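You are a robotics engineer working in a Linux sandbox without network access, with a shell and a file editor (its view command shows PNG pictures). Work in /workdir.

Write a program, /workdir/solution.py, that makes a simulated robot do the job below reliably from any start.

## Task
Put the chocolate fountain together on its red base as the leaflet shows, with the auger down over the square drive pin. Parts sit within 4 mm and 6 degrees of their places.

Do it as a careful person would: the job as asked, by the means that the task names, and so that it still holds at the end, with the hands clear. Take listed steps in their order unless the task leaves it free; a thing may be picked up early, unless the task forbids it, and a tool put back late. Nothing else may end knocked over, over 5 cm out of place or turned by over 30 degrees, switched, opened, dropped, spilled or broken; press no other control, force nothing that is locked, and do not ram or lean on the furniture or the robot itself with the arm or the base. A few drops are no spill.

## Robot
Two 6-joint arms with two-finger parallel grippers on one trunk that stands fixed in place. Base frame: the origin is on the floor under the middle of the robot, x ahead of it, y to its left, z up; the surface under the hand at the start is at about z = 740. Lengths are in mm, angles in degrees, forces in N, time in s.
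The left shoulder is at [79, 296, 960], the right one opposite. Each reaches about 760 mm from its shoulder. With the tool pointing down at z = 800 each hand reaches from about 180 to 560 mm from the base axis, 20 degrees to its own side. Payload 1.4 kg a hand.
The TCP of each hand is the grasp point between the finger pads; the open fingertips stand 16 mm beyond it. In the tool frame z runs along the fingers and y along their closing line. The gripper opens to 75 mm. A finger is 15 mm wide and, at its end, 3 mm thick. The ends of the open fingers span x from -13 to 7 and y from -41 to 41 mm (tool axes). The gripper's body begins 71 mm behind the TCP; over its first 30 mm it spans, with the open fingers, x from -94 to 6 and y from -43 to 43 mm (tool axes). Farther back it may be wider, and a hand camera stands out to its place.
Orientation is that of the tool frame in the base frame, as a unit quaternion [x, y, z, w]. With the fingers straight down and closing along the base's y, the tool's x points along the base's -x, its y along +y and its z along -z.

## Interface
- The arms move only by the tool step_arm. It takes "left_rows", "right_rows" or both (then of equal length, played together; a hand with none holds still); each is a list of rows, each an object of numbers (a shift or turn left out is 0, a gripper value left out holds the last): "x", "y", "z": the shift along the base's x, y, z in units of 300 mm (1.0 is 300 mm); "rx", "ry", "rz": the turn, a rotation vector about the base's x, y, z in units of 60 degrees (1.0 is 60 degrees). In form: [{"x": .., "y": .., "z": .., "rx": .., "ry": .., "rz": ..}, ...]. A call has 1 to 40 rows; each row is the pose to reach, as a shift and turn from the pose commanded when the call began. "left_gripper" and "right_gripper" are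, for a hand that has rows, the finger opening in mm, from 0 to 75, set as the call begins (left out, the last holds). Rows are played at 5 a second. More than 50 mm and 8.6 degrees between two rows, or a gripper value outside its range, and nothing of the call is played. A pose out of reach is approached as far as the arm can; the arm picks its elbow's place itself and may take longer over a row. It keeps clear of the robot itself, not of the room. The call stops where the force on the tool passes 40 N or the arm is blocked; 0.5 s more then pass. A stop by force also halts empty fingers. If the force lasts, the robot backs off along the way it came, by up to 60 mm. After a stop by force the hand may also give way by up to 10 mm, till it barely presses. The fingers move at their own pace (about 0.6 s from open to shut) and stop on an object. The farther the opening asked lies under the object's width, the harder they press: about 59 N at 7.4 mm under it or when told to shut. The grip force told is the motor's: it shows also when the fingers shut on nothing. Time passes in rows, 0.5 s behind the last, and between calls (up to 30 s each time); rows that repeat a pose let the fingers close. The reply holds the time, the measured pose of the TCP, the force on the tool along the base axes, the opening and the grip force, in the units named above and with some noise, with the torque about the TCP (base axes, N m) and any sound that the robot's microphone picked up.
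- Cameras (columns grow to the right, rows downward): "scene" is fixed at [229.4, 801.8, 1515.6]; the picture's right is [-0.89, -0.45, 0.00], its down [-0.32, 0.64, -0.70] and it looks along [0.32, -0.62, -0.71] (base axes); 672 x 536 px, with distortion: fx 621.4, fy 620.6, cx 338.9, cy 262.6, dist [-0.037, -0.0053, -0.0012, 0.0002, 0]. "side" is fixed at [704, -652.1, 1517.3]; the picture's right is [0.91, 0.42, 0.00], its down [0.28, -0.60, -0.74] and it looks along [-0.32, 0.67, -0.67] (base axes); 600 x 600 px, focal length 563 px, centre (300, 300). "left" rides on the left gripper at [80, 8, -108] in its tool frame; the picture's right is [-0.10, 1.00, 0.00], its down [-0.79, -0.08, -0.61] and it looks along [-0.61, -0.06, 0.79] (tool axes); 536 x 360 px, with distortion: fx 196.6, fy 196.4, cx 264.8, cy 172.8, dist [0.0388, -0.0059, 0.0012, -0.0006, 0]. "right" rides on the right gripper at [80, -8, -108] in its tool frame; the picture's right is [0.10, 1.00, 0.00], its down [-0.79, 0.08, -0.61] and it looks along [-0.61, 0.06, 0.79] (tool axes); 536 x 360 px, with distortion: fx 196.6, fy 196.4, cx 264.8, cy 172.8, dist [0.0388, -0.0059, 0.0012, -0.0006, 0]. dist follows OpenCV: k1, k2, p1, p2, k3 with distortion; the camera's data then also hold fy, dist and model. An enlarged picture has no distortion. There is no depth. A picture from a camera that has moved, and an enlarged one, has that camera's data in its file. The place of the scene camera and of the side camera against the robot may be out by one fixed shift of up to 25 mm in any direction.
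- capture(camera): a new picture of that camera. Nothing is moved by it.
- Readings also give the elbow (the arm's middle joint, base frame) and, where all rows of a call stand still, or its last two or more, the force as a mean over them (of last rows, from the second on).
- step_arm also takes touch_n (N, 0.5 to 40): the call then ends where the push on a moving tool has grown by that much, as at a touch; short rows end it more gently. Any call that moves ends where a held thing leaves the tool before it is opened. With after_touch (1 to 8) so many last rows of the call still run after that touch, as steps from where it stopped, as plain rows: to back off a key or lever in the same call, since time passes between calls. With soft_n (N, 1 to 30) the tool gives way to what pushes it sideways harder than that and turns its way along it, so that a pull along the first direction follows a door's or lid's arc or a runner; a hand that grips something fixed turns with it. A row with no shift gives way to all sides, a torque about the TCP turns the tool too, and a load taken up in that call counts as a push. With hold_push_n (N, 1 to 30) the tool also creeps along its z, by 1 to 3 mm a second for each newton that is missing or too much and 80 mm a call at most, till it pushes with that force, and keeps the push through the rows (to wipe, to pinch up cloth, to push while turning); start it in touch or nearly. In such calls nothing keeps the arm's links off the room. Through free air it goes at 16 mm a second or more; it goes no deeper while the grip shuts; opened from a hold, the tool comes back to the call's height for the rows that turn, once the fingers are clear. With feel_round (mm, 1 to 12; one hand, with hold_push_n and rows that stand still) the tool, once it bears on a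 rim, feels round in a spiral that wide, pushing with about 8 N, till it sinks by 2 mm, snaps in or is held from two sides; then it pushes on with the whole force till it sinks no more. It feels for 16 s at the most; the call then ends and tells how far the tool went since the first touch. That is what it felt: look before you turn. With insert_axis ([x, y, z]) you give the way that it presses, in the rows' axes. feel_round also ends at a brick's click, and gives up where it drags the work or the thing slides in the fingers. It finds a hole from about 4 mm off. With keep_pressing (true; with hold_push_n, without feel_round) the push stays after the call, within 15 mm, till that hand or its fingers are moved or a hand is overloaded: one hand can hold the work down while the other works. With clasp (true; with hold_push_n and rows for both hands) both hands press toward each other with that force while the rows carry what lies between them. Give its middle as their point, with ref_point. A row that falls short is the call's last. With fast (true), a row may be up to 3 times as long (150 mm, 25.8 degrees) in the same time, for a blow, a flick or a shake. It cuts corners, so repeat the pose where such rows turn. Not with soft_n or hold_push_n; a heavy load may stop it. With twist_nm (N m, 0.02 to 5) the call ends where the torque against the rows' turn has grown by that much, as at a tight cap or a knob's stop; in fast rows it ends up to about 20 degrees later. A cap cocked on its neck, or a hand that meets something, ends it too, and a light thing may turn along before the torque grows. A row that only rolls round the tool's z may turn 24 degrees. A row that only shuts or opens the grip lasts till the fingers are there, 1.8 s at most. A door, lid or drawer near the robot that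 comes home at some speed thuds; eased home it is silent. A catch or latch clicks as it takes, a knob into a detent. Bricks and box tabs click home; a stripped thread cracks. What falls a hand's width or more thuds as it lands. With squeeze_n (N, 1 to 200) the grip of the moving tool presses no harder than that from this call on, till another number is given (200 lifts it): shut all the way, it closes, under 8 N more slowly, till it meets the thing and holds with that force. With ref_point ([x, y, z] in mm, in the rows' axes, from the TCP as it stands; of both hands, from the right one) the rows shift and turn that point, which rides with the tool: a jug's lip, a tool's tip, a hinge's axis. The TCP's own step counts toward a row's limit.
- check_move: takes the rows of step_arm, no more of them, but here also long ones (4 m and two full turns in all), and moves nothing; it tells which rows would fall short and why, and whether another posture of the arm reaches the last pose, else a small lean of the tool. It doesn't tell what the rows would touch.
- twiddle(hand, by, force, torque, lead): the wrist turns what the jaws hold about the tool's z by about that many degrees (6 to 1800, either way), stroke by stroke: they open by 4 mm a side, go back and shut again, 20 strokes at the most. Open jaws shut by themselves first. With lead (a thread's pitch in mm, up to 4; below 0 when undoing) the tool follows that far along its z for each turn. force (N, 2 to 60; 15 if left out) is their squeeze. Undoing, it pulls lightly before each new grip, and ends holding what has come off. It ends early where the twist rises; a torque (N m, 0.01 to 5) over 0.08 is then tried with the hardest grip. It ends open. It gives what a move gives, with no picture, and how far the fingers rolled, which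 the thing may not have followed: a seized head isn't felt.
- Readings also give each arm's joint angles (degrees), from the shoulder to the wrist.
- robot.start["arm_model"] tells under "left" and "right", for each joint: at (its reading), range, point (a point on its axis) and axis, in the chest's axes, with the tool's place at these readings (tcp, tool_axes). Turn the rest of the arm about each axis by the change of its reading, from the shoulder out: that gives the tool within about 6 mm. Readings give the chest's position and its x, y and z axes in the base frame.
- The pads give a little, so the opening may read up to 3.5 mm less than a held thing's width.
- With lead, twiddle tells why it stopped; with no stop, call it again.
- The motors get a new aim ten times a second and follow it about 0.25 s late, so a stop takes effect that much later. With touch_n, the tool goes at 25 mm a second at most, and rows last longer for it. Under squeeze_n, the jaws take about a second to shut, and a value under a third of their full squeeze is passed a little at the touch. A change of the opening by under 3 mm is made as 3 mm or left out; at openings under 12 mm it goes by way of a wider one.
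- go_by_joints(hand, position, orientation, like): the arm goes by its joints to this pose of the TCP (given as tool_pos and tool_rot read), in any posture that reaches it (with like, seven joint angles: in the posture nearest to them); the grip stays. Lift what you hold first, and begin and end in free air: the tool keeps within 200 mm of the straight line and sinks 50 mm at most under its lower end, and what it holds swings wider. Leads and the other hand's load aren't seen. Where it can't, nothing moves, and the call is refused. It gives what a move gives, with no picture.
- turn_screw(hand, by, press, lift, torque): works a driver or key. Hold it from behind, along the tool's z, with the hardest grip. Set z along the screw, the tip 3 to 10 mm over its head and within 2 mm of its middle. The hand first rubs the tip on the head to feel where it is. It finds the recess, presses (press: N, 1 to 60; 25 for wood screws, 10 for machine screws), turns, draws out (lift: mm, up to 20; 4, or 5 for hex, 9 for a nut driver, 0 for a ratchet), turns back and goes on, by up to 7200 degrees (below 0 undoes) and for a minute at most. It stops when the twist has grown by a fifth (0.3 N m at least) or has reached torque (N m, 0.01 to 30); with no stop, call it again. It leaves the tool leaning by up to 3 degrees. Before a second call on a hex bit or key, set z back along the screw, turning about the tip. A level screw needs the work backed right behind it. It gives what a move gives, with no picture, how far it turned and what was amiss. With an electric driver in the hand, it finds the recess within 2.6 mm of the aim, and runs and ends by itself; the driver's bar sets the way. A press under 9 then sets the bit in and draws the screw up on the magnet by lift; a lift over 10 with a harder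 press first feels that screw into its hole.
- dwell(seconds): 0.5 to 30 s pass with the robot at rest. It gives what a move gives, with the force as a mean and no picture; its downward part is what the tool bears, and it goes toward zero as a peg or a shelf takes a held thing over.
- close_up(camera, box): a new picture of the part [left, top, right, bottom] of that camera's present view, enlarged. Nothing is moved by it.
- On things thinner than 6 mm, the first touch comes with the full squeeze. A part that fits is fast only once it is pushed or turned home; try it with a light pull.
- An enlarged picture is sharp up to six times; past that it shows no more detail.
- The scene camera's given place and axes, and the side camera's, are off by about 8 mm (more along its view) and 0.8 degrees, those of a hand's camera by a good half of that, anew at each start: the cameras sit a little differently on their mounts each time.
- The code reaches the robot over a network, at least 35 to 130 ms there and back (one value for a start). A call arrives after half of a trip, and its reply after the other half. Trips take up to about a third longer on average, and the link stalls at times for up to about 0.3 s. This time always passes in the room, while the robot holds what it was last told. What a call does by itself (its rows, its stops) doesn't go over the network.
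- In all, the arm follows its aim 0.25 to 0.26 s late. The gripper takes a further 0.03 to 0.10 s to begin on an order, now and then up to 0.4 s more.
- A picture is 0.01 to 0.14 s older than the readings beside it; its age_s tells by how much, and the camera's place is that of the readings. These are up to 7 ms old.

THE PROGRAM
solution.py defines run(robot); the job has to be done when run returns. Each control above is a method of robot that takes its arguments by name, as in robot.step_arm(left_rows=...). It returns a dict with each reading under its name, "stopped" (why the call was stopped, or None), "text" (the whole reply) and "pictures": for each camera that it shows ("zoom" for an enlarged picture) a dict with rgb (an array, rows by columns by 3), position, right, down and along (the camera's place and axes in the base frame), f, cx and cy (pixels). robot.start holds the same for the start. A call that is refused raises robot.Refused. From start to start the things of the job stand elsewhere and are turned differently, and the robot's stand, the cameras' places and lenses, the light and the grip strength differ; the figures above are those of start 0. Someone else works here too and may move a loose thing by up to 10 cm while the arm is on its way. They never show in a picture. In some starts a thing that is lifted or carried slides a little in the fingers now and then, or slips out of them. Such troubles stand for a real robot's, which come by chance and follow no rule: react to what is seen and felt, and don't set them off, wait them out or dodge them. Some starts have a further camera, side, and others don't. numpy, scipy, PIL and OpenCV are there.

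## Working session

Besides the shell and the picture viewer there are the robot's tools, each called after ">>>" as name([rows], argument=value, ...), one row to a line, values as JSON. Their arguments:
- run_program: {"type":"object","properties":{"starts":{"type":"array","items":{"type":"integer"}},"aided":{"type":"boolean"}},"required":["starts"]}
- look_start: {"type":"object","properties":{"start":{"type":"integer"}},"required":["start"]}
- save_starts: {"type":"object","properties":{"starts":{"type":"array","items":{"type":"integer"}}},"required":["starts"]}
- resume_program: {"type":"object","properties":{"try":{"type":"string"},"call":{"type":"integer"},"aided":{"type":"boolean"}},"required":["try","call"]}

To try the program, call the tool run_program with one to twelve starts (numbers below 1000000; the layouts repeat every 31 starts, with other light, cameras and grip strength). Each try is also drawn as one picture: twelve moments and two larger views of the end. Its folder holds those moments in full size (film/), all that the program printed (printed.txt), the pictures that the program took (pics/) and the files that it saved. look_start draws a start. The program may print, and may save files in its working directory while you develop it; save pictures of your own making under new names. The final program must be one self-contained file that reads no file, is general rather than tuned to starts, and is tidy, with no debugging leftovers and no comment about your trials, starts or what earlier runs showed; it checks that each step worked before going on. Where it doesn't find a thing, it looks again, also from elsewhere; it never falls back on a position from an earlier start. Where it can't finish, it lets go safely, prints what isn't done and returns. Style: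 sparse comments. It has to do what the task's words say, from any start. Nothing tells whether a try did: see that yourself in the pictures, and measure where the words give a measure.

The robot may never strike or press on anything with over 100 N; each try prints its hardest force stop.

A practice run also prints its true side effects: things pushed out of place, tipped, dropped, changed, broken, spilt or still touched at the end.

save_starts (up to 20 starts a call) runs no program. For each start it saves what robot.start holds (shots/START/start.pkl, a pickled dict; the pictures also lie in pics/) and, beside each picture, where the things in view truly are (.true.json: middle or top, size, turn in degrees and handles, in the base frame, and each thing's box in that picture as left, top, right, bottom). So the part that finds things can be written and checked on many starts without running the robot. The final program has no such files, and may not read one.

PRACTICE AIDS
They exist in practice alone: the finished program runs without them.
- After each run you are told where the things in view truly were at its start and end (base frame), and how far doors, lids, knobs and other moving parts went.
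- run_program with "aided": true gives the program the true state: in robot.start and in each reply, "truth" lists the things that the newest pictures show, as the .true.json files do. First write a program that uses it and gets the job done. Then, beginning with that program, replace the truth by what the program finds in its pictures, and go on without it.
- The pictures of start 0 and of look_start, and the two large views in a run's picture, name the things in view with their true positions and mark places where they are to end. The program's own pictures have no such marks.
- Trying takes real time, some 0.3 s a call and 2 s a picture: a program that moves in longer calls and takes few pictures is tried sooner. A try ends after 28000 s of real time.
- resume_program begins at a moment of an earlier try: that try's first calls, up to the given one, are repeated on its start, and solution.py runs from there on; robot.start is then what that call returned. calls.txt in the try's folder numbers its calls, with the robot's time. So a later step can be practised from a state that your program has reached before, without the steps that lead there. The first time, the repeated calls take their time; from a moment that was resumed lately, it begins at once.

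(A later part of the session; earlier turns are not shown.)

```bash
cd /workdir/dev; cat p6_cell.py
```

```text
# ---------------------------------------------------------------- seeing

class Trouble(Exception):
    """A step didn't work out. weight: how much it counts towards giving up."""

    def __init__(self, what, weight=1):
        super().__init__(what)
        self.weight = weight


ORIGIN = np.zeros(3)
LOOSE = ('base', 'leaflet', 'bowl', 'large tier', 'small tier', 'peg block', 'auger', 'long tube', 'short tube', 'crown')
# a ring on the top face (radius, height) and the range of its redness
PAINT = {'base': (42, 70, 0.3, 1.0), 'peg block': (24, 12, 0.08, 0.35)}
LEAST_SUPPORT = {'base': 0.3, 'peg block': 0.3, 'leaflet': 0.56}
ON_PEG = frame(t=12 * UP)


def read_pose(reply, hand):
    return frame(Rotation.from_quat(reply[f'{hand}_tool_rot']).as_matrix(), reply[f'{hand}_tool_pos'])


def ring(radius, z, count=16):
    angles = np.arange(count) * 2 * np.pi / count
    return np.c_[radius * np.cos(angles), radius * np.sin(angles), z + 0 * angles]


def painted(view, name, T):
    """Whether the thing's colour shows at its pose T in the camera's frame."""
    if name not in PAINT:
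        return True
    radius, z, low, high = PAINT[name]
    return low < view.redness(carry(T, ring(radius, z))) < high


def on_table(name, shift, degrees):
    return doubt((shift, shift, 0.2), (0.1, 0.1, degrees * bool(SHAPES[name].period)))


def convincing(fit, share):
    """The more a fit would change, the better it has to be."""
    if fit is None:
        return False
    bold = np.clip((fit.news - 6) / 8, 0, 1)
    return fit.support > 0.36 + 0.12 * bold and share > 0.5 * bold and fit.strain < 5 and fit.count > 30


def other_hand(hand):
    return HANDS[1 - HANDS.index(hand)]


class Eyes:
    """The cameras, and what the robot believes of itself and of the things on the table."""

    def __init__(self, robot):
        self.robot, self.belief = robot, Belief()
        self.lens = {camera: View(picture) for camera, picture in robot.start['pictures'].items()}
        self.fixed = [camera for camera in self.lens if camera not in HANDS]
        self.read = {hand: read_pose(robot.start, hand) for hand in HANDS}
        self.mount, self.opening, self.held, self.last_seen = {}, {}, dict.fromkeys(HANDS), {}
        self.known, self.missed, self.unspun = set(), set(), set()
        for camera in self.fixed:
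            view = self.lens[camera]
            self.belief.put(f'{camera} camera', None, frame(view.R, view.p), doubt(19, 0.7))
        for hand, play in zip(HANDS, (2, 12)):
            self.mount[hand] = inverse(self.read[hand]) @ frame(self.lens[hand].R, self.lens[hand].p)
            self.belief.put(f'{hand} stand', None, frame(t=MOUNT[hand]), doubt((play, play, 12), 0.3))
            self.belief.put(f'{hand} joints', f'{hand} stand', np.eye(4), doubt(1.5 * DEG, 3))
            self.belief.put(hand, f'{hand} joints', np.eye(4), doubt(3, 1))
            self.belief.put(f'{hand} camera', hand, self.mount[hand], doubt(4, 0.5))
        self.take_in(robot.start)
        for hand in HANDS:
            self.belief.P = narrowed(self.belief.P, self.belief.relative(None, hand, ORIGIN)[1][:3], 10)

    def take_in(self, reply):
        for hand in HANDS:
            self.opening[hand] = reply[f'{hand}_opening']
            self.track(hand, read_pose(reply, hand))

    def track(self, hand, T):
        step = inverse(self.read[hand]) @ T
        way = length(step[:3, 3]) + 3 * length(turn_vector(step[:3, :3])) / DEG
        self.belief.loosen(hand, doubt(0.5, 0.11) * way / 100 + doubt(0.2, 0.04) * min(way / 3, 1))
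        self.read[hand] = T
        self.belief.nominal[f'{hand} joints'] = moved(T, -MOUNT[hand])
        self.belief.basis[f'{hand} joints'] = Posture(hand, T).screws()

    def pose(self, name):
        return self.belief.pose(name)

    def place(self, name):
        return self.pose(name)[:3, 3]

    def error(self, hand):
        return inverse(self.read[hand]) @ self.pose(hand)

    def balls(self, hand, extra=None):
        return Space(hand, self.error(hand), {}).balls(self.pose(hand), extra)

    def root(self, name):
        """The lowest thing of the stack that this one is part of."""
        parent = self.belief.parent.get(name)
        return self.root(parent) if parent in SHAPES else name

    def family(self, name):
        return {other for other in SHAPES if self.root(other) == name}

    def lose(self, name):
        """Counts the thing, and what stands on it, as lost."""
        self.last_seen[name] = self.place(name)
        if self.belief.parent[name] is not None:
            self.belief.put(name, None, frame(t=self.place(name)), on_table(name, 0, 0))
        self.known -= self.family(name)
        self.missed.discard(name)

    def slide(self, hand, shift, degrees):
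        """Allows for the held part to have slid between the finger pads."""
        name = self.held[hand]
        to_part = adjoint(inverse(self.belief.local(name)))
        self.belief.loosen(name, to_part @ doubt((shift, 0.4, shift), (0.6, degrees, 0.6)) @ to_part.T)

    def screens(self, camera):
        """All that may hide something from the camera, by name, in the camera's frame."""
        to_camera = inverse(self.pose(f'{camera} camera'))
        screens = {name: [(SHAPES[name], *split(to_camera @ self.pose(name)))] for name in self.known}
        screens['stand'] = [(solid, *split(to_camera)) for solid in STAND]
        for hand in HANDS:
            blocks = hand_blocks(round(self.opening[hand]))
            screens[hand] = [(block, *split(to_camera @ self.pose(hand))) for block in blocks]
            if hand != camera:
                screens[hand].append(carry_balls(to_camera, self.balls(hand)))
        return screens

    def snap(self, camera, names=()):
        """A new picture, enlarged on the named things."""
        lens, corners = self.lens[camera], []
        for name in names:
            shape = SHAPES[name]
            T, spread = self.belief.expect(f'{camera} camera', name, shape.middle)
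            points = carry(T, shape.edges(-T[:3, 3] @ T[:3, :3], 8)[0])
            margin = 3 + min(9 + 3 * np.sqrt(spread[0, 0] + spread[1, 1]), 45) * lens.f / length(points).mean()
            uv = lens.pixels(points[points[:, 2] > 15])
            corners += [uv - margin, uv + margin]
        corners = np.clip(np.vstack(corners or [[0, 0], lens.size]), 0, lens.size)
        share = max((np.ptp(corners, axis=0) / lens.size).max(), 1 / 6) if len(corners) else 1
        if share > 0.9:
            return View(self.robot.capture(camera=camera)['pictures'][camera])
        size = lens.size * share
        low = np.clip((corners.min(0) + corners.max(0) - size) / 2, 0, lens.size - size)
        return View(self.robot.close_up(camera=camera, box=np.r_[low, low + size].tolist())['pictures']['zoom'])

    def share_seen(self, camera, view, name, screens):
        shape = SHAPES[name]
        T = inverse(self.pose(f'{camera} camera')) @ self.pose(name)
        middle = T[:3, :3] @ shape.middle + T[:3, 3]
        if middle[2] < 30 or shape.size * view.f / length(middle) < 11:
            return 0.0
        points = carry(T, shape.edges(-T[:3, 3] @ T[:3, :3], shape.size / 8)[0])
        seen = points[view.shows(points)]
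        return (~hidden(seen, [s for other in screens if other != name for s in screens[other]])).sum() / len(points)

    def match(self, camera, view, name, screens, pinned=False):
        """Fits the thing's outline. pinned: its place in the picture is known better than the filter has it."""
        shape = SHAPES[name]
        T, spread = self.belief.expect(f'{camera} camera', name, shape.middle)
        if pinned:
            ray = unit(T[:3, :3] @ shape.middle + T[:3, 3])
            spread = narrowed(spread, np.pad(skew(ray), ((0, 0), (0, 3))), 2 + shape.size / 30)
        others = [s for other in screens if other != name for s in screens[other]]
        fit = locate(view, shape, *split(T), spread, others, name in self.unspun)
        if fit is not None and fit.count:
            fit.news = np.linalg.slogdet(np.eye(6) + fit.information @ spread)[1] / 2
            return fit
        return None

    def recognise(self, camera, view, name, screens, share):
        """Fits the thing where it is expected, or else where a nudge or a slide in the fingers may have put it."""
        fit, root = self.match(camera, view, name, screens), self.root(name)
        in_hand = name == self.held.get(camera)
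        if in_hand or share > 0.6 and not convincing(fit, share) and self.belief.parent[root] is None:
            before = self.belief.P.copy()
            if in_hand:
                self.slide(camera, 4, 5)
            else:
                self.belief.loosen(root, on_table(root, 6, 5))
            wider = self.match(camera, view, name, screens)
            if convincing(wider, share) and wider.support > 0.5 and (
                    fit is None or fit.strain > 3.5 or wider.support > fit.support + 0.06):
                DBG.log('WIDER', name, fit and (round(fit.support, 2), round(fit.strain, 1)), round(wider.support, 2))  #D
                return wider
            self.belief.P = before
        return fit

    def accept(self, camera, view, name, fit):
        if name in self.unspun:
            T = inverse(self.pose(f'{camera} camera')) @ self.pose(name)
            self.belief.spin(name, turn_vector(T[:3, :3].T @ fit.R)[2])
            self.unspun.discard(name)
        self.belief.fuse(f'{camera} camera', name, SHAPES[name], fit, view.f)

    def study(self, camera, view):
        """Fits all known things in the picture, the largest first. Gives those that are there."""
        DBG.keep(self, camera, view)  #D
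        if camera in HANDS:
            self.track(camera, frame(view.R, view.p) @ inverse(self.mount[camera]))
        eye, seen, absent = self.place(f'{camera} camera'), set(), set()
        for name in sorted(self.known, key=lambda n: length(self.place(n) - eye) / min(SHAPES[n].size, 100)):
            screens = self.screens(camera)
            share = self.share_seen(camera, view, name, screens)
            fit = self.recognise(camera, view, name, screens, share) if share > 0.15 else None
            if convincing(fit, share):
                self.accept(camera, view, name, fit)
                seen.add(name)
            elif fit is not None and share > 0.55 and fit.support < 0.28 and fit.count > 40:
                absent.add(name)
            fit and DBG.fit(self, camera, view, name, fit, share, name in seen)  #D
        DBG.picture(self, camera, view)  #D
        self.missed |= {self.root(name) for name in absent - set(self.held.values())}
        self.missed -= {self.root(name) for name in seen}
        return seen

    def look(self, *shots):
        """Takes and studies a picture for each (camera, names) that can show one of the names. Gives what was seen."""
        self.take_in(self.robot.dwell(seconds=0.5))
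        views = []
        for camera, names in shots:
            lens, screens = copy.copy(self.lens[camera]), self.screens(camera)
            lens.f, lens.centre, lens.size = 6 * lens.f, 6 * lens.centre, 6 * lens.size
            shown = [name for name in names if self.share_seen(camera, lens, name, screens) > 0.15]
            if shown or not names:
                views.append((camera, self.snap(camera, shown)))
        seen = set().union(*[self.study(camera, view) for camera, view in views])
        self.missed -= {self.root(name) for name in seen}
        return seen

    def calibrate_fingers(self, hand):
        """Finds how the hand's camera sits, from the fingers' outline."""
        wire, view = finger_wire(self.opening[hand]), self.snap(hand)
        T, spread = self.belief.expect(f'{hand} camera', hand, wire.middle)
        fit = locate(view, wire, *split(T), spread, [])
        DBG.log('fingers', hand, fit and round(fit.support, 2))  #D
        if fit is not None and fit.support > 0.55:
            self.belief.fuse(f'{hand} camera', hand, wire, fit, view.f)
            return True
        return False

    def vacant(self, camera, name, T):
        """Whether the thing could stand at T and be seen there, for all that is known."""
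        middle = carry(T, SHAPES[name].middle[None])
        core = 0.7 * getattr(SHAPES[name], 'radius', 35)
        if any(SOLIDS[other].distance(carry(inverse(self.pose(other)), middle))[0] < core for other in self.known):
            return False
        middle = carry(inverse(self.pose(f'{camera} camera')), middle)
        return not hidden(middle, self.screens(camera).get('leaflet', []))[0]

    def candidates(self, camera, view, name, z, near):
        """The likeliest poses of a thing that stands at height z."""
        shape, eye = SHAPES[name], self.pose(f'{camera} camera')
        step = 10.0 if name == 'leaflet' else 3.0
        xs, ys = np.arange(500 if name == 'leaflet' else 170, 980, step), np.arange(-480, 780, step)
        angles = np.arange(-30, 31, 5) * DEG if name == 'leaflet' else np.arange(6) * shape.period / 6
        turns = about_z(np.unique(angles))
        screens = [s for other, group in self.screens(camera).items() if other not in SHAPES for s in group]
        score, which = scan(view, split(eye), shape, xs, ys, z, screens, turns)
        if near is not None:
            score[np.hypot(xs[:, None] - near[0], ys - near[1]) < 130] *= 1.4
        peaks = np.argwhere((score == cv2.dilate(score, np.ones((11, 11)))) & (score > 0.05))
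        found = [(score[i, j], frame(turns[which[i, j]], [xs[i], ys[j], z])) for i, j in peaks]
        found = [(s, T) for s, T in sorted(found, key=lambda c: -c[0])[:40]
                 if self.vacant(camera, name, T) and painted(view, name, inverse(eye) @ T)]
        return [T for s, T in found[:3] if s > 0.55 * found[0][0]]

    def find(self, camera, view, name):
        """Searches the picture for a lost thing, and checks each find in an enlarged picture."""
        mark = 'bowl' if self.belief.parent.get('bowl') == name else name
        rise, spread, finds = PARTS['bowl'].seat * (mark != name), on_table(name, 300, 6), []
        for T in self.candidates(camera, view, mark, TABLE_Z + rise, self.last_seen.get(name)):
            self.belief.put(name, None, moved(T, -rise * UP), spread)
            close, screens = self.snap(camera, [mark]), self.screens(camera)
            DBG.keep(self, camera, close, mark)  #D
            fit = self.match(camera, close, mark, screens, True)
            good = fit and fit.support > LEAST_SUPPORT.get(mark, 0.48) and painted(close, mark, frame(fit.R, fit.t))
            if good and self.share_seen(camera, close, mark, screens) > 0.45:
                finds.append((fit, close, T))
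            DBG.log('candidate', camera, name, T[:2, 3], fit and round(fit.support, 2), good, len(finds))  #D
            fit and DBG.fit(self, camera, close, mark, fit, 1, good)  #D
            DBG.picture(self, camera, close)  #D
            if finds and finds[-1][0].support > 0.68:
                break
        if finds:
            fit, close, T = max(finds, key=lambda f: f[0].support)
            self.belief.put(name, None, moved(T, -rise * UP), spread)
            self.accept(camera, close, mark, fit)
            self.known |= self.family(name) - {'pin'}
            self.unspun |= self.family(name) & {'auger'}

    def find_on(self, camera, name, support, pose, spread):
        """Looks for a lost thing at one place, on top of another."""
        last = self.last_seen.get(name)
        self.belief.put(name, support, pose, spread)
        self.known.add(name)
        self.unspun |= {name} & {'auger'}
        if name not in self.look((camera, [name])):
            self.lose(name)
            self.last_seen[name] = last


# ---------------------------------------------------------------- moving

PARKED = (45, 250)
GIVE = np.r_[3.5, 3.5, np.inf, np.array([1.3, 1.3, 2]) * DEG]


def apart(A, B):
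    """The shift and the turn, along the base's axes, from pose B to pose A."""
    return np.r_[A[:3, 3] - B[:3, 3], turn_vector(A[:3, :3] @ B[:3, :3].T)]


def stepped(T, step):
    return frame(turn(step[3:]) @ T[:3, :3], T[:3, 3] + step[:3])


class Arms(Eyes):
    """Moves the arms by true poses. The joints are soft: the stretch from reading to command sets the force."""

    def __init__(self, robot):
        super().__init__(robot)
        self.command, self.rest = dict(self.read), {hand: np.zeros(6) for hand in HANDS}
        self.wanted = list(LOOSE)

    def lost(self):
        return [name for name in self.wanted if name not in self.known]

    def things(self):
        return {name: self.pose(name) for name in self.known - set(self.held.values())}

    def space(self, hand, shared=True):
        other = other_hand(hand)
        others = self.balls(other, self.load(other)) if shared else None
        return Space(hand, self.error(hand), self.things(), others, 150 * bool(self.lost()))

    def spaces(self):
        return [self.space(hand, False) for hand in HANDS]

    def load(self, hand):
        """Balls round the fingers and what they hold, in the tool's frame."""
        balls, name = finger_balls(self.opening[hand]), self.held[hand]
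        return balls if name is None else np.vstack([balls, carry_balls(self.belief.local(name), SOLIDS[name].balls())])

    def holding(self, hand, T):
        """The tool pose that brings the held part to T."""
        return T @ inverse(self.belief.local(self.held[hand]))

    def reading(self, hand, T):
        """What the motors will read with the tool truly at T."""
        guess = T @ inverse(self.error(hand))
        error = Posture(hand, guess).screws() @ self.belief.x[self.belief.slot[f'{hand} joints']]
        true = self.pose(f'{hand} stand') @ moved(guess, -MOUNT[hand]) @ frame(turn(error[3:]), error[:3])
        return T @ inverse(true @ self.belief.local(hand)) @ guess

    def stretch(self, hand):
        return apart(self.command[hand], self.read[hand])

    def play(self, hand, poses, **options):
        """Moves the hand through the poses. Gives why it was stopped, if it was."""
        poses, start, stopped = [self.reading(hand, T) for T in poses], self.read[hand], None
        while poses and not stopped:
            batch, poses = poses[:40], poses[40:]
            steps = np.array([apart(T, start) for T in batch])
            rows = [dict(zip(('x', 'y', 'z', 'rx', 'ry', 'rz'), row))
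                    for row in (steps / np.repeat([300, 60 * DEG], 3)).tolist()]
            reply = self.robot.step_arm(**{f'{hand}_rows': rows}, **options)
            self.take_in(reply)
            DBG.move(self, hand, start, batch, options, reply)  #D
            stopped, start = reply['stopped'], batch[-1]
            self.command[hand] = self.read[hand] if stopped else stepped(self.command[hand], steps[-1])
        name = self.held[hand]
        if name and (self.opening[hand] < PARTS[name].width / 2 or 'left the tool' in (stopped or '')):
            self.held[hand] = None
            self.lose(name)
            raise Trouble(f'the {name} slipped out of the {hand} hand')
        return stopped

    def shift(self, hand, goal, pace=20, **options):
        return self.play(hand, sweep(hand, self.pose(hand), goal, pace), **options)

    def steer(self, hand, goal, point=ORIGIN, within=(0.5, 1.5), tries=6, **options):
        """In free air, corrects until the point of the tool is at its goal, level and upright within the given mm."""
        for _ in range(tries):
            now = self.pose(hand)
            miss = (carry(goal, point[None]) - carry(now, point[None]))[0]
            square = length(apart(goal, now)[3:]) < 0.5 * DEG + 0.5 * DEG * within[0]
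            if abs(miss[2]) < within[1]:
                if square and length(miss[:2]) < within[0]:
                    break
                miss[2] = 0
            R = (now if square else goal)[:3, :3]
            if self.shift(hand, frame(R, carry(now, point[None])[0] + miss - R @ point), **options):
                break
        self.rest[hand] = self.stretch(hand)

    def nudge(self, hand, goal):
        """A step towards the goal for a hand that may be hemmed in: it strains only lightly sideways."""
        now, strained = self.pose(hand), self.stretch(hand) - self.rest[hand]
        return self.shift(hand, stepped(now, np.clip(strained + apart(goal, now), -GIVE, GIVE) - strained), touch_n=15)

    def press(self, hand, depth):
        """Sets the command that far under the reading."""
        self.shift(hand, moved(self.pose(hand), -UP * (depth + self.stretch(hand)[2])))

    def hoist(self, hand, rise):
        """Lifts the hand straight up in short steps."""
        start = self.pose(hand)
        for _ in range(int(rise / 10) + 4):
            height = self.place(hand)[2] - start[2, 3]
            if height > rise - 4:
                return
            self.shift(hand, moved(start, UP * (height + 12)), 8)
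        raise Trouble(f'the {hand} hand does not come up')

    def travel(self, hand, goal):
        route = plan_route(self.space(hand), self.pose(hand), goal, self.load(hand), 22 if self.held[hand] else 32)
        if route is None:
            raise Trouble(f'no free way for the {hand} arm')
        DBG.route(self, hand, route)  #D
        stopped = self.play(hand, route)
        if stopped:
            raise Trouble(f'the {hand} arm was stopped: {stopped}')

    def grip(self, hand, opening):
        self.play(hand, [self.pose(hand)] * 5, **{f'{hand}_gripper': float(min(opening, WIDE_OPEN))})

    def park(self, hand, bearing=PARKED[0], reach=PARKED[1]):
        bearing *= DEG * SIDE[hand]
        goal = frame(aim(bearing, 35 * DEG), MOUNT[hand] + [reach * np.cos(bearing), reach * np.sin(bearing), 70])
        if length(goal[:3, 3] - self.place(hand)) > 30:
            self.travel(hand, goal)

    def withdraw(self, hand):
        """Takes the hand out of any tight spot: straight up with a part, open and backwards without."""
        if not self.held[hand] and self.opening[hand] < WIDE_OPEN - 5:
            self.grip(hand, WIDE_OPEN)
        ways = [(0, 24)] if self.held[hand] else [(back / 2, up / 2) for back, up in sorted(WAYS_IN)]
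        for _ in range(9):
            poses = np.array([backed_off(self.pose(hand), *way) for way in [(0, 0)] + ways])
            gaps, slacks = self.space(hand).check(poses, self.load(hand))
            scores = np.where(slacks > 0, np.minimum(gaps, 16), -np.inf)[1:]
            if gaps[0] > 17 or scores.max() < min(gaps[0] - 2, 6) and not self.held[hand] or np.isinf(scores.max()):
                return
            if self.held[hand]:
                self.hoist(hand, 24)
            elif self.shift(hand, poses[1 + scores.argmax()], touch_n=20):
                return

    def view_from(self, hand, point, distance, elevation, room=40, skip=0, busy=np.zeros((0, 4))):
        """Brings the hand's camera to bear on the point, clear of the busy balls. Gives whether there was a way."""
        def in_sight(T):
            eye = carry(T, CAMERA_AT[None])[0]
            screens = [carry_balls(frame(t=-eye), np.vstack([self.balls(other_hand(hand)), busy]))]
            screens += [(SHAPES[name], *split(moved(self.pose(name), -eye))) for name in self.known & {'leaflet'}]
            return hidden(point + np.array(box((-25, 25), (-25, 25), (-25, 25))) - eye, screens).mean() < 0.2

        space = self.space(hand)
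        space.others = np.vstack([space.others, busy])
        poses = [T for T in lookouts(space, point, distance, elevation, room) if in_sight(T)]
        for T in (poses[skip:] + poses[:skip])[:4]:
            if plan_route(self.space(hand), self.pose(hand), T, self.load(hand), 32) is not None:
                self.travel(hand, T)
                return True
        return False
```

```bash
cd /workdir/dev; cat p7_job.py
```

```text
# ---------------------------------------------------------------- the job

PATIENCE = 24
AWKWARD = -4.5
SPINS = np.arange(0, 360, 5) * DEG


class Builder(Arms):
    def __init__(self, robot):
        super().__init__(robot)
        self.built, self.homes, self.spin = [], {}, 0.0
        self.fingers_seen, self.calibrated = set(), []
        self.moves, self.insertions, self.corrections = Counter(), Counter(), Counter()

    def todo(self):
        return [name for name in PARTS if name not in self.built]

    # ---- finding things

    def viewpoints(self):
        """Yields cameras, and moves the arms on to new places in between."""
        def hand_views(points, skip):
            for point in points:
                for hand in sorted(HANDS, key=lambda h: length(MOUNT[h] - point) + 500 * bool(self.held[h])):
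                    self.park(other_hand(hand))
                    if self.view_from(hand, np.r_[point[:2], TABLE_Z], 340, 50, skip=skip):
                        yield hand
                        break

        def fixed_views(*parked):
            for hand in HANDS:
                self.park(hand, *parked)
            yield from self.fixed

        def last_places():
            return [self.last_seen[name] for name in self.lost() if self.last_seen.get(name) is not None]

        grid = np.array(box((450, 620, 330), (200, -50, 450, -250), [TABLE_Z]))
        yield from self.fixed + self.calibrated
        yield from fixed_views(*PARKED)
        yield from hand_views(last_places(), 0)
        yield from fixed_views(20, 270)
        yield from fixed_views(75, 240)
        yield from hand_views(grid, 0)
        yield from hand_views(last_places() + list(grid[:4]), 8)

    def comb(self, camera):
        """Searches what one camera shows for all lost things."""
        self.take_in(self.robot.dwell(seconds=0.5))
        view = self.snap(camera)
        self.study(camera, view)
        for name in self.lost():
            last = self.last_seen.get(name)
            if name in self.todo()[:1] and 'base' in self.known and last is not None and self.root(name) == name \
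                    and length((last - self.place('base'))[:2]) < 25:
                support = PARTS[name].support
                self.find_on(camera, name, support, inverse(self.pose(support)) @ self.seat(name, 3),
                             doubt((1.2, 1.2, 6), (3, 3, 0)))
            if name in self.known or self.root(name) != name:
                continue
            if name != 'auger':
                self.find(camera, view, name)
            elif 'peg block' in self.known:
                self.find_on(camera, name, 'peg block', ON_PEG, doubt((0.7, 0.7, 0.3), (0.8, 0.8, 0)))

    def hunt(self):
        """Looks for all lost things. Those that are only obstacles are given up after a while."""
        for count, camera in enumerate(self.viewpoints()):
            self.comb(camera)
            self.recheck()
            spare = {'leaflet', 'peg block'} if 'auger' in self.known else {'leaflet'}
            if count > 8 and spare.issuperset(self.lost()):
                self.wanted = [name for name in self.wanted if name in self.known]
            if not self.lost():
                return
        raise Trouble('not found: ' + ', '.join(self.lost()), PATIENCE / 2)

    def recheck(self):
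        """Looks closely at each thing that was missed; if no camera shows it, it is lost."""
        for name in sorted(self.missed & self.known):
            self.look(*[(camera, sorted(self.family(name) & self.known)) for camera in self.fixed + self.calibrated])
            if name in self.missed:
                print(f'The {name} is no longer where it was.')
                self.lose(name)

    def calibrate(self, hand):
        """Learns the arm's errors from the things that its camera sees."""
        self.park(other_hand(hand))
        marks = sorted(('base', 'bowl', 'large tier', 'small tier'),
                       key=lambda name: abs(self.place(name)[1] - 100 - 100 * SIDE[hand]))
        for skip, name in itertools.product((0, 6), marks):
            if self.view_from(hand, self.place(name) + 40 * UP, 330, 45, 60, skip):
                if hand not in self.fingers_seen and self.calibrate_fingers(hand):
                    self.fingers_seen.add(hand)
                before = copy.deepcopy((self.belief, self.missed, self.unspun))
                if len(self.look((hand, ()))) > max(1, len(self.missed)):
                    self.calibrated.append(hand)
                    return
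                self.belief, self.missed, self.unspun = before
        raise Trouble(f'the {hand} camera shows nothing that is known', PATIENCE / 3)

    def take_stock(self):
        if not self.known:
            for hand in HANDS:
                if hand not in self.fingers_seen and self.calibrate_fingers(hand):
                    self.fingers_seen.add(hand)
                self.park(hand)
        else:
            self.look(*[(camera, ()) for camera in self.fixed])
        self.recheck()
        for hand in HANDS[::-1]:
            if self.lost():
                self.hunt()
                self.look(*[(camera, ()) for camera in self.fixed])
                DBG.state(self, 'found')  #D
            if hand not in self.calibrated:
                self.calibrate(hand)
                self.recheck()
                DBG.state(self, 'calibrated')  #D
        if self.lost():
            self.hunt()
        for name in PARTS:
            self.homes.setdefault(name, self.place(name)[:2])

    def read_pin(self):
        """Finds how the square drive pin is turned."""
        self.belief.put('pin', 'base', np.eye(4), doubt(0.1, 0))
        for skip, hand in itertools.product((0, 4, 10), sorted(HANDS, key=lambda h: bool(self.held[h]))):
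            self.park(other_hand(hand))
            if self.view_from(hand, self.place('base') + 100 * UP, 190, 40, 30, skip):
                if not self.look((hand, ())) & self.family('base'):
                    self.missed.add('base')
                    raise Trouble('the base is not seen')
                self.known.add('pin')
                self.unspun.add('pin')
                if 'pin' in self.look((hand, ['pin'])):
                    DBG.state(self, 'pin')  #D
                    return
                self.known.discard('pin')
        raise Trouble('the drive pin is not seen', PATIENCE / 3)

    # ---- taking and leaving parts

    def take(self, name, plan):
        """Grips the part."""
        hand, part = plan.hand, PARTS[name]
        axes = (self.pose(name) @ plan.grip)[:3, :3]

        def goal():
            T = self.pose(name)
            spin = turn_vector(axes @ (T @ plan.grip)[:3, :3].T) @ T[:3, 2]
            return T @ frame(turn(UP * spin)) @ plan.grip

        def fail(what):
            self.grip(hand, WIDE_OPEN)
            self.shift(hand, backed_off(goal(), *plan.standoff), touch_n=20)
            self.missed.add(self.root(name))
            self.lose(name)
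            raise Trouble(f'the {name} {what}')

        def sight(strict):
            if name not in self.look((hand, [name])) and (strict or self.root(name) in self.missed):
                fail('is not where it was')

        self.park(other_hand(hand))
        self.travel(hand, backed_off(goal(), *plan.standoff))
        self.look((hand, ()))
        self.unspun |= {name} & {'auger'}
        sight(True)
        self.shift(hand, moved(goal(), 12 * UP))
        sight(False)
        self.steer(hand, moved(goal(), 5 * UP), within=(1, 2), tries=2)
        self.steer(hand, goal(), within=(1, 1.2), tries=3, touch_n=15)
        sight(False)
        self.steer(hand, goal(), within=(0.8, 0.8), tries=5, touch_n=15)
        DBG.log('grip miss', (inverse(goal()) @ self.pose(hand))[:3, 3].round(1))  #D
        self.grip(hand, 0)
        if not 0.65 * part.width < self.opening[hand] < part.width + 3:
            fail('is not between the fingers')
        T = inverse(self.pose(hand)) @ self.pose(name)
        R = turn(righting(T[:3, 2], unit(T[:3, 2] * [1, 0, 1]))) @ T[:3, :3]
        self.belief.put(name, hand, frame(R, T[:3, 3] * [1, 0, 1]), doubt(1.5, (2, 2, 5 * (name == 'auger'))))
        self.belief.loosen(hand, doubt(1, 0.3))
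        self.held[hand] = name
        DBG.inhand(self, hand)  #D

    def pick(self, name, plan):
        self.take(name, plan)
        self.hoist(plan.hand, HOVER)
        self.check_hold(plan.hand)

    def check_hold(self, hand):
        """Finds how the part lies in the fingers, allowing for ever larger slides."""
        name = self.held[hand]
        for shift in (0.5, 6, 12):
            self.slide(hand, shift, 1.5 * shift)
            if name in self.look((hand, [name])):
                DBG.inhand(self, hand)  #D
                return
            self.shift(hand, moved(self.pose(hand), 2 * UP))
        raise Trouble(f'the {name} is not seen in the {hand} hand', 3)

    def align(self, hand, T):
        self.steer(hand, self.holding(hand, T), self.belief.local(self.held[hand])[:3, 3], (0.5, 3), 4)

    def lower(self, hand, target, until, mouth):
        """Lowers the held part along target(height), with care at the mouth. Gives the height where it ended."""
        def offset():
            height = self.place(self.held[hand])[2] - target(0)[2, 3]
            return height, length((self.place(self.held[hand]) - target(height)[:3, 3])[:2])

        (height, aside), lag, waits = offset(), -4.0, 0
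        while height > until - 1 and lag < (3 if height < until + 2 else 7):
            step = np.clip((height - (max(mouth, until) if height > mouth - 4 else until)) / 2.5, 2.5, 12)
            if aside > 0.8 and 0.5 < height - mouth < 6 and waits < 4:
                step, waits = 0, waits + 1
            aimed = height - step
            stopped = self.nudge(hand, self.holding(hand, target(aimed)))
            height, aside = offset()
            lag = 0.8 * lag + height - aimed
            DBG.offset(self, self.held[hand], target(0), f'lag {lag:.1f}')  #D
            if stopped or self.rest[hand][2] - self.stretch(hand)[2] > 20:
                break
        return height

    def let_go(self, hand, parent, pose, spread):
        name, self.held[hand] = self.held[hand], None
        self.belief.put(name, parent, inverse(self.pose(parent)) @ pose, spread)
        self.grip(hand, self.opening[hand] + 10)
        self.grip(hand, WIDE_OPEN)
        self.shift(hand, backed_off(self.pose(hand), *WAYS_IN[1]))

    def set_down(self, hand):
        """Stands the held part on the table where it is best fitted from, or the auger on its peg."""
        name = self.held[hand]
        pegged = name == 'auger' and 'peg block' in self.known
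        spots = [((self.pose('peg block') @ ON_PEG)[:3, 3], 0)] if pegged else self.spots(name)
        space = self.space(hand, False)
        scores = np.array([seat_scores(space, spot, HOVER, self.holding(hand, frame(about_z(SPINS), spot))) + onward
                           for spot, onward in spots])
        if not np.isfinite(scores).any():
            raise Trouble(f'no place to put the {name} down', 4)
        i, j = np.unravel_index(scores.argmax(), scores.shape)
        DBG.log('set down', name, spots[i], round(scores.max(), 1))  #D

        def target(height):
            foot = (self.pose('peg block') @ ON_PEG)[:3, 3] if pegged else spots[i][0]
            return frame(about_z(SPINS[j]), foot + height * UP)

        self.park(other_hand(hand))
        self.travel(hand, self.holding(hand, target(HOVER + 20 * pegged)))
        self.check_hold(hand)
        self.look((hand, ()), *[(camera, [name]) for camera in self.fixed])
        if self.missed & self.known:
            raise Trouble('something has been moved')
        self.align(hand, target(12 + 18 * pegged))
        height = self.lower(hand, target, -3, 18 if pegged else -10)
        self.press(hand, -1)
        if height > 5:
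            raise Trouble(f'the {name} does not reach the table')
        rest = frame(target(0)[:3, :3], [*self.place(name)[:2], target(0)[2, 3]])
        self.let_go(hand, 'peg block' if pegged else None, rest, on_table(name, 2, 10))
        if name not in self.look((hand, [name])):
            self.lose(name)

    def spots(self, name):
        return free_spots(self.spaces(), self.things(), name, np.array(list(self.homes.values())))

    def make_way(self):
        """Moves a part that would be hard to fit from where it stands. Gives whether there was one."""
        spaces, things, todo = self.spaces(), self.things(), self.todo()
        for name in todo:
            direct = plan_fitting(spaces, things, name).score
            if direct < AWKWARD and name != 'auger' and (self.moves[name] < 2 or np.isinf(direct)):
                plan = plan_relay(spaces, things, name, self.spots(name))
                DBG.log('relay?', name, round(direct, 1), round(plan.score, 1), plan.hand)  #D
                if plan.score > max(direct + 1.5, -25 if name == todo[0] else AWKWARD):
                    self.pick(name, plan)
                    self.moves[name] += 1
                    self.set_down(plan.hand)
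                    return True
        return False

    # ---- fitting parts

    def seat(self, name, height=0.0):
        """The part's pose that high over its seat. The way leads through the top of its support, which may lean."""
        part, base = PARTS[name], self.pose('pin' if name == 'auger' else 'base')
        top = carry(self.pose(part.support), getattr(SOLIDS[part.support], 'height', 0) * UP[None])[0]
        lean = (top - base[:3, 3]) * [1, 1, 0] * np.clip(height / (part.mouth - part.seat), 0, 1)
        return moved(base @ frame(about_z(self.spin)), lean + UP * (part.seat + height))

    def height(self, name):
        return self.place(name)[2] - self.place('base')[2] - PARTS[name].seat

    def misfit(self, name):
        """How far the part is from its place; under 1 is good."""
        T = inverse(self.pose('base')) @ self.pose(name)
        aside = length(carry(T, np.outer([0, min(SOLIDS[name].height, 90)], UP))[:, :2]).max()
        return max(aside / 2.2, abs(self.height(name)) / 2, length(T[:2, 2]) / (2.5 * DEG))

    def survey_top(self, hand, name):
        """Looks at the part and the fountain's top with all cameras. Gives what was seen."""
        top = [name] + (self.built or ['base'])[-2:]
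        for tube in set(self.built) & {'long tube', 'short tube', 'auger'}:
            self.belief.loosen(tube, doubt(0, (0.4, 0.4, 0)))
        seen = self.look((hand, [name]), *[(camera, top) for camera in self.lens if camera != hand])
        DBG.offset(self, name, self.seat(name), f'misfit {self.misfit(name):.2f}')  #D
        if not seen & (self.family('base') - {name}):
            self.missed.add('base')
            raise Trouble('the fountain is not seen')
        return seen

    def watch(self, hand):
        self.slide(hand, 0.7, 1)
        if self.held[hand] not in self.survey_top(hand, self.held[hand]):
            self.check_hold(hand)

    def post_observer(self, hand):
        """Brings the other hand's camera to bear on the fountain's top, clear of where this hand will go."""
        name, other = self.held[hand], other_hand(hand)
        home = self.holding(hand, self.seat(name))
        busy = self.space(hand).balls(np.array([home, backed_off(home, *WAYS_IN[1])])).reshape(-1, 4)
        point = self.place('base') + UP * (PARTS[name].over - 10)
        if self.view_from(other, point, 280, 20, 35, 3 * (self.insertions[name] - 1), busy):
            self.look((other, ()))

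    def choose_spin(self, hand):
        """Settles from which side the held part is fitted. Gives whether there is one."""
        name = self.held[hand]
        part, spins = PARTS[name], SPINS[::18] if name == 'auger' else SPINS
        self.spin = 0.0
        seats = self.seat(name) @ frame(about_z(spins))
        scores = seat_scores(self.space(hand, False), seats[0, :3, 3], part.over - part.seat + HOVER,
                             self.holding(hand, seats))
        self.spin = spins[scores.argmax()]
        DBG.log('spin score', round(scores.max(), 1))  #D
        return np.isfinite(scores.max())

    def wiggle(self, hand):
        """Circles a part that has stuck under a light push, and twists the auger. Gives whether it sank."""
        name = self.held[hand]
        self.press(hand, 7 - self.rest[hand][2])
        start = self.height(name)
        for radius, twist in ((2, 0), (3, 10), (3, -20), (4, 30), (4, -40), (5, 20)):
            now, foot = self.pose(hand), self.place(name)
            if name == 'auger':
                self.belief.spin('pin', twist * DEG)
                self.shift(hand, frame(about_z(twist * DEG), foot) @ moved(now, -foot), touch_n=15)
                now = self.pose(hand)
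            self.play(hand, moved(now, np.vstack([ring(radius, 0, 8), [radius, 0, 0], ORIGIN])), touch_n=15)
            DBG.offset(self, name, self.seat(name), 'wiggle')  #D
            if self.height(name) < start - 2:
                return True
        return False

    def work_down(self, hand, until):
        """Lowers the held part onto the fountain until it is that high over its seat."""
        name = self.held[hand]
        for _ in range(4):
            height = self.lower(hand, lambda h: self.seat(name, h), until, PARTS[name].mouth - PARTS[name].seat)
            if until and height < until + 4:
                return
            self.press(hand, -1)
            self.watch(hand)
            if self.height(name) < until + 2:
                return
            if self.height(name) < height + 1.5 and not self.wiggle(hand):
                break
        if name == 'auger':
            self.known.discard('pin')
        raise Trouble(f'the {name} does not go down')

    def install(self, hand):
        name = self.held[hand]
        over, mouth = PARTS[name].over - PARTS[name].seat, PARTS[name].mouth - PARTS[name].seat
        self.insertions[name] += 1
        self.park(other_hand(hand))
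        self.travel(hand, self.holding(hand, self.seat(name, over + HOVER)))
        self.post_observer(hand)
        self.watch(hand)
        self.align(hand, self.seat(name, over + 13))
        self.watch(hand)
        self.align(hand, self.seat(name, over + 11))
        if over > mouth + 15:
            self.work_down(hand, mouth + 12)
            self.watch(hand)
        self.work_down(hand, 0)
        self.settle(hand)

    def settle(self, hand):
        """Stands the seated part upright, lets go of it and checks it."""
        name = self.held[hand]
        for _ in range(3):
            if self.misfit(name) < 0.7:
                break
            for depth in (2, 1, 1):
                self.nudge(hand, self.holding(hand, self.seat(name, min(self.height(name), 0) - depth)))
            self.press(hand, -1)
            self.watch(hand)
        if self.height(name) > 2.5:
            raise Trouble(f'the {name} does not go home')
        self.let_go(hand, PARTS[name].support, self.pose(name), doubt((0.8, 0.8, 1.2), (1.5, 1.5, 3 * (name == 'auger'))))
        self.inspect(hand, name)

    def inspect(self, hand, name):
        """Counts a part that was left on the fountain as built if it sits well."""
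        if name not in self.survey_top(hand, name):
            self.belief.loosen(name, doubt((2, 2, 6), (4, 4, 0)))
            self.unspun |= {name} & {'auger'}
            if self.view_from(hand, self.place(name) + 20 * UP, 220, 35, 30):
                self.look((hand, ()))
            if name not in self.survey_top(hand, name):
                self.lose(name)
                raise Trouble(f'the {name} is not on the fountain')
        if self.misfit(name) < 1 + 0.25 * min(self.corrections[name], 3):
            self.built.append(name)
            DBG.state(self, name)  #D

    def correct(self, name):
        """Grips a part that sits badly and sets it right, or lifts it off for a new try."""
        options, plans = grips(name, SPINS, PARTS[name].tilts[1] * DEG), []
        for space in self.spaces():
            scores = seat_scores(space.without(name), self.place(name), HOVER, self.pose(name) @ options)
            plans.append(Plan(scores.max(), space.hand, options[scores.argmax()], WAYS_IN[1]))
        plan = max(plans, key=lambda p: p.score)
        if np.isinf(plan.score):
            raise Trouble(f'no grip on the {name}', 4)
        self.corrections[name] += 1
        self.take(name, plan)
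        self.spin = 0.0
        self.spin = turn_vector(self.seat(name)[:3, :3].T @ self.pose(name)[:3, :3])[2]
        self.post_observer(plan.hand)
        self.watch(plan.hand)
        if self.height(name) > 2:
            self.work_down(plan.hand, 0)
        self.settle(plan.hand)

    # ---- the whole

    def advance(self):
        """Does the next step of the job."""
        self.take_stock()
        name, hand = self.todo()[0], next((hand for hand in HANDS if self.held[hand]), None)
        DBG.log('=====', name, hand)  #D
        if name == 'auger' and 'pin' not in self.known:
            self.read_pin()
        elif hand and self.held[hand] == name and self.choose_spin(hand):
            self.install(hand)
        elif hand:
            self.set_down(hand)
        elif self.root(name) == 'base':
            self.inspect(min(HANDS, key=lambda h: length(self.place(h) - self.place(name))), name)
            if name not in self.built:
                self.correct(name)
        elif not self.make_way():
            plan = plan_fitting(self.spaces(), self.things(), name)
            if np.isinf(plan.score):
                raise Trouble(f'no grip on the {name}', 4)
            DBG.log('plan', round(plan.score, 1), plan.hand, plan.standoff)  #D
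            self.pick(name, plan)

    def attempt(self, step, *arguments):
        """Runs a step. Gives the weight of its trouble, or 0."""
        try:
            step(*arguments)
        except (Trouble, self.robot.Refused, np.linalg.LinAlgError) as trouble:
            print(f'Setback: {trouble}')
            DBG.log('TROUBLE', trouble, '' if isinstance(trouble, Trouble) else traceback.format_exc())  #D
            return getattr(trouble, 'weight', 1)
        return 0

    def withdraw_both(self):
        for hand in HANDS:
            self.attempt(self.withdraw, hand)

    def build(self):
        patience = PATIENCE
        while self.todo() and patience > 0:
            weight = self.attempt(self.advance)
            patience -= weight + 0.15
            if weight:
                self.withdraw_both()
        for hand in HANDS:
            for _ in range(3):
                if self.held[hand] and self.attempt(self.set_down, hand):
                    self.withdraw_both()
        for hand in HANDS:
            self.attempt(self.park, hand)
        return self.todo()


def run(robot):
    undone = Builder(robot).build()
    print('Not fitted: ' + ', '.join(undone) if undone else 'The fountain is put together.')
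```

```bash
cd /workdir/dev; cat debug.py build.py dv.py rp.py; cat fake.py | head -80
```

```text
import os, time, traceback, pickle
np.set_printoptions(precision=1, suppress=True, linewidth=200)
TRUE = {'fountain base':'base','fountain bowl':'bowl','long tower tube':'long tube','short tower tube':'short tube','large fountain tier':'large tier','small fountain tier':'small tier','fountain crown':'crown','fountain auger':'auger','peg block':'peg block','fountain leaflet':'leaflet'}
class Debug:
    def start(s, robot):
        s.f = open('log.txt', 'w', buffering=1); s.n = 0; s.fits = []; s.truth = {}; s.calls = 0; os.makedirs('dbg', exist_ok=True); s.t0 = time.process_time()
        s.note(robot.start); s.rec = open('moves.pkl', 'wb'); pickle.dump((0, 'start', {}, {a: b for a, b in robot.start.items() if a != 'pictures'}), s.rec)
        class Spy:
            start, Refused = robot.start, robot.Refused
            def __getattr__(_, k):
                def call(**kw):
                    s.calls += 1
                    r = s.note(getattr(robot, k)(**kw))
                    if 'left_tool_pos' in r: pickle.dump((s.calls, k, kw, {a: b for a, b in r.items() if a != 'pictures'}), s.rec); s.rec.flush()
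                    return r
                return call
        return Spy()
    def note(s, r):
        for t in r.get('truth') or []:
            n = TRUE.get(t['name'], t['name']); old = s.truth.get(n); s.truth[n] = t
            if old and s.f and (np.abs(np.array(old['centre']) - t['centre']).max() > 1.5 or abs(old.get('tilt', 0) - t.get('tilt', 0)) > 1) and n in SHAPES: s.log('   TRUE', n, t['centre'], t['foot_top_z'], 'tilt', t['tilt'], 'yaw', t['yaw'])
        return r
    def log(s, *a): print(f'{s.calls:3d}', *a, file=s.f)
    def keep(s, cell, camera, view, name=None):
        d = {k: v for k, v in cell.__dict__.items() if k not in ('robot', 'lens', 'belief', 'reply', 'plans')}
        v = dict(png=cv2.imencode('.png', view.rgb)[1], f=view.f, cx=view.centre[0] + .5, cy=view.centre[1] + .5, position=view.p, right=view.R[:, 0], down=view.R[:, 1], along=view.R[:, 2])
        pickle.dump(dict(cell=d, belief=cell.belief.__dict__, camera=camera, view=v, name=name, truth=s.truth), open(f'dbg/{s.n:03d}.pkl', 'wb'))
    def fit(s, cell, camera, view, name, fit, share, ok): s.fits.append((name, fit, share, ok))
    def picture(s, cell, camera, view):
        im = np.ascontiguousarray(view.rgb[:, :, ::-1]).copy(); scr = cell.screens(camera)
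        for name, f, share, ok in s.fits:
            P, _ = outline(view, SHAPES[name], f.R, f.t, [x for o in scr if o != name for x in scr[o]], 6)
            for u in view.pixels(P @ f.R.T + f.t).round().astype(int): im[u[1], u[0]:u[0] + 2] = (0, 255, 255) if ok else (255, 0, 255)
        if camera in HANDS: im = im[::-1, ::-1]
        cv2.imwrite(f'dbg/{s.n:03d}.jpg', im, [cv2.IMWRITE_JPEG_QUALITY, 88])
        s.log(f'pic {s.n} {camera} x{view.f / cell.lens[camera].f:.1f}', ' '.join(f"{'' if ok else '!'}{''.join(w[:2] for w in n.split())}{f.support * 100:.0f}/{share * 100:.0f}/s{f.strain:.0f}n{f.news:.0f}" for n, f, share, ok in s.fits))
        s.n += 1; s.fits = []
    def move(s, cell, hand, start, poses, options, r):
        e = cell.read[hand][:3, 3] - poses[-1][:3, 3]; a = turn_vector(cell.read[hand][:3, :3] @ poses[-1][:3, :3].T) / DEG
        s.log(f' mv {hand[0]} {len(poses)}r', poses[-1][:3, 3] - start[:3, 3], 'err', e, a, 'F', np.array(r[hand + '_ft_force']).round().astype(int), 'st', cell.stretch(hand)[:3] + poses[-1][:3, 3] - start[:3, 3], 'op', r[hand + '_opening'], *(['STOP', r['stopped']] if r['stopped'] else []), *[w for w in r['text'].split('\n') if 'sound' in w.lower() or 'heard' in w.lower()])
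    def route(s, cell, hand, route):
        g, k = cell.space(hand).check(route, cell.load(hand)); s.log(f' route {hand[0]} {len(route)} gap {g.min():.0f} slack {k.min():.0f}')
    def state(s, cell, what):
        o = []
        for n in sorted(cell.known):
            T = cell.pose(n); t = s.truth.get(n)
            o.append(f"{n} {T[:3, 3].round().astype(int) if not t else np.r_[(T[:3, :3] @ SHAPES[n].middle + T[:3, 3])[:2] - t['centre'][:2], T[2, 3] - t['foot_top_z'][0]]}" + (f" yaw {np.arctan2(T[1, 0], T[0, 0]) / DEG:.1f}" if SHAPES[n].period else ''))
        s.log('STATE', what, f'cpu {time.process_time() - s.t0:.0f}', '; '.join(o), '| err', *[np.r_[cell.place(h) - cell.read[h][:3, 3], turn_vector(cell.error(h)[:3, :3]) / DEG] for h in HANDS])
    def inhand(s, cell, hand):
        n = cell.held[hand]; T = cell.belief.local(n); s.log('inhand', T[:3, 3], 'tilt', np.round([np.arctan2(-T[0, 2], -T[2, 2]) / DEG, np.arcsin(T[1, 2]) / DEG], 1), 'spin', round(np.arctan2(T[1, 0], T[1, 1]) / DEG, 1))
    def offset(s, cell, name, seat, more=''):
        T = cell.pose(name); S = cell.belief.expect('base', name, ORIGIN)[1]
        s.log('  off', T[:3, 3] - seat[:3, 3], 'rot', turn_vector(T[:3, :3] @ seat[:3, :3].T) / DEG, 'sd', np.round(np.sqrt(np.diag(S))[:3], 2).tolist(), more)
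DBG = Debug()
_run = run
def run(robot):
    spy = DBG.start(robot)
    try: _run(spy)
    except Exception:
        DBG.log(traceback.format_exc()); print(traceback.format_exc()[-600:])
    DBG.log('END cpu', round(time.process_time() - DBG.t0))
import sys,glob,re
src=''.join(open(f).read() for f in sorted(glob.glob('/workdir/dev/p[0-9]_*.py')))
if 'final' in sys.argv: src=''.join(l for l in src.splitlines(True) if not l.rstrip().endswith('#D'))
else: src+=open('/workdir/dev/debug.py').read()
compile(src,'solution.py','exec'); open('/workdir/solution.py','w').write(src); print(src.count('\n'),'lines')
import sys,glob,cv2
from mont import mont
d=glob.glob(f'/workdir/runs/{sys.argv[1]}*')[0]; ns=[]
for a in sys.argv[2:]:
    ns+=list(range(int(a.split('-')[0]),int(a.split('-')[-1])+1))
ims=[cv2.imread(f'{d}/dbg/{n:03d}.jpg') for n in ns]
mont(ims,ns,cols=2 if len(ns)<5 else 3 if len(ns)<10 else 4,size=(600,480) if len(ns)<5 else (500,400) if len(ns)<10 else (375,300),rgb=False)
# offline replay helpers
import glob,pickle,io
exec(''.join(open(f).read() for f in sorted(glob.glob('/workdir/dev/p[0-9]_*.py')))+open('/workdir/dev/debug.py').read())
from mont import mont
class Quiet:
    def __init__(s): s.fits=[]
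    def __getattr__(s,k): return lambda *a,**kw: None
    def fit(s,cell,camera,view,name,fit,share,ok): s.fits.append((name,fit,share,ok))
DBG=Quiet()
def load(run,n=None):
    f=run if n is None else glob.glob(f'/workdir/runs/{run}*/dbg/{n:03d}.pkl')[0]
    d=pickle.load(open(f,'rb')); c=Builder.__new__(Builder); c.__dict__=d['cell']; c.belief=Belief(); c.belief.__dict__=d['belief']
    v=View(dict(d['view'],rgb=cv2.imdecode(d['view']['png'],1))); c.truth=d['truth']
    return c,d['camera'],v,d['name']
def draw(im,v,sh,R,t,scr=(),col=(255,255,0),k=1):
    P,_=outline(v,sh,R,t,scr,6/k)
    for u in ((v.pixels(P@R.T+t)+.5)*k-.5).round().astype(int): im[u[1]:u[1]+2,u[0]:u[0]+2]=col
# smoke test without the robot: start pictures only
import pickle,sys,os,numpy as np,cv2
os.makedirs('/tmp/fk',exist_ok=True); os.chdir('/tmp/fk')
exec(open('/workdir/solution.py').read())
class R:
    class Refused(Exception): pass
    def __init__(s,n): s.start=pickle.load(open(f'/workdir/shots/{n}/start.pkl','rb'))
    def dwell(s,**k): return s.start
    def step_arm(s,**k): return s.start
    def capture(s,camera): return s.start
    def close_up(s,camera,box):
        p=s.start['pictures'][camera]; v=View(p); k=v.size[0]/(box[2]-box[0])
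        im=cv2.warpAffine(v.rgb,np.array([[k,0,(.5-box[0])*k-.5],[0,k,(.5-box[1])*k-.5]]),tuple(v.size),flags=cv2.INTER_CUBIC)
        return {'pictures':{'zoom':dict(p,rgb=im,dist=None,f=p['f']*k,cx=(p['cx']-box[0])*k,cy=(p['cy']-box[1])*k)}}
run(R(int(sys.argv[1])))
```

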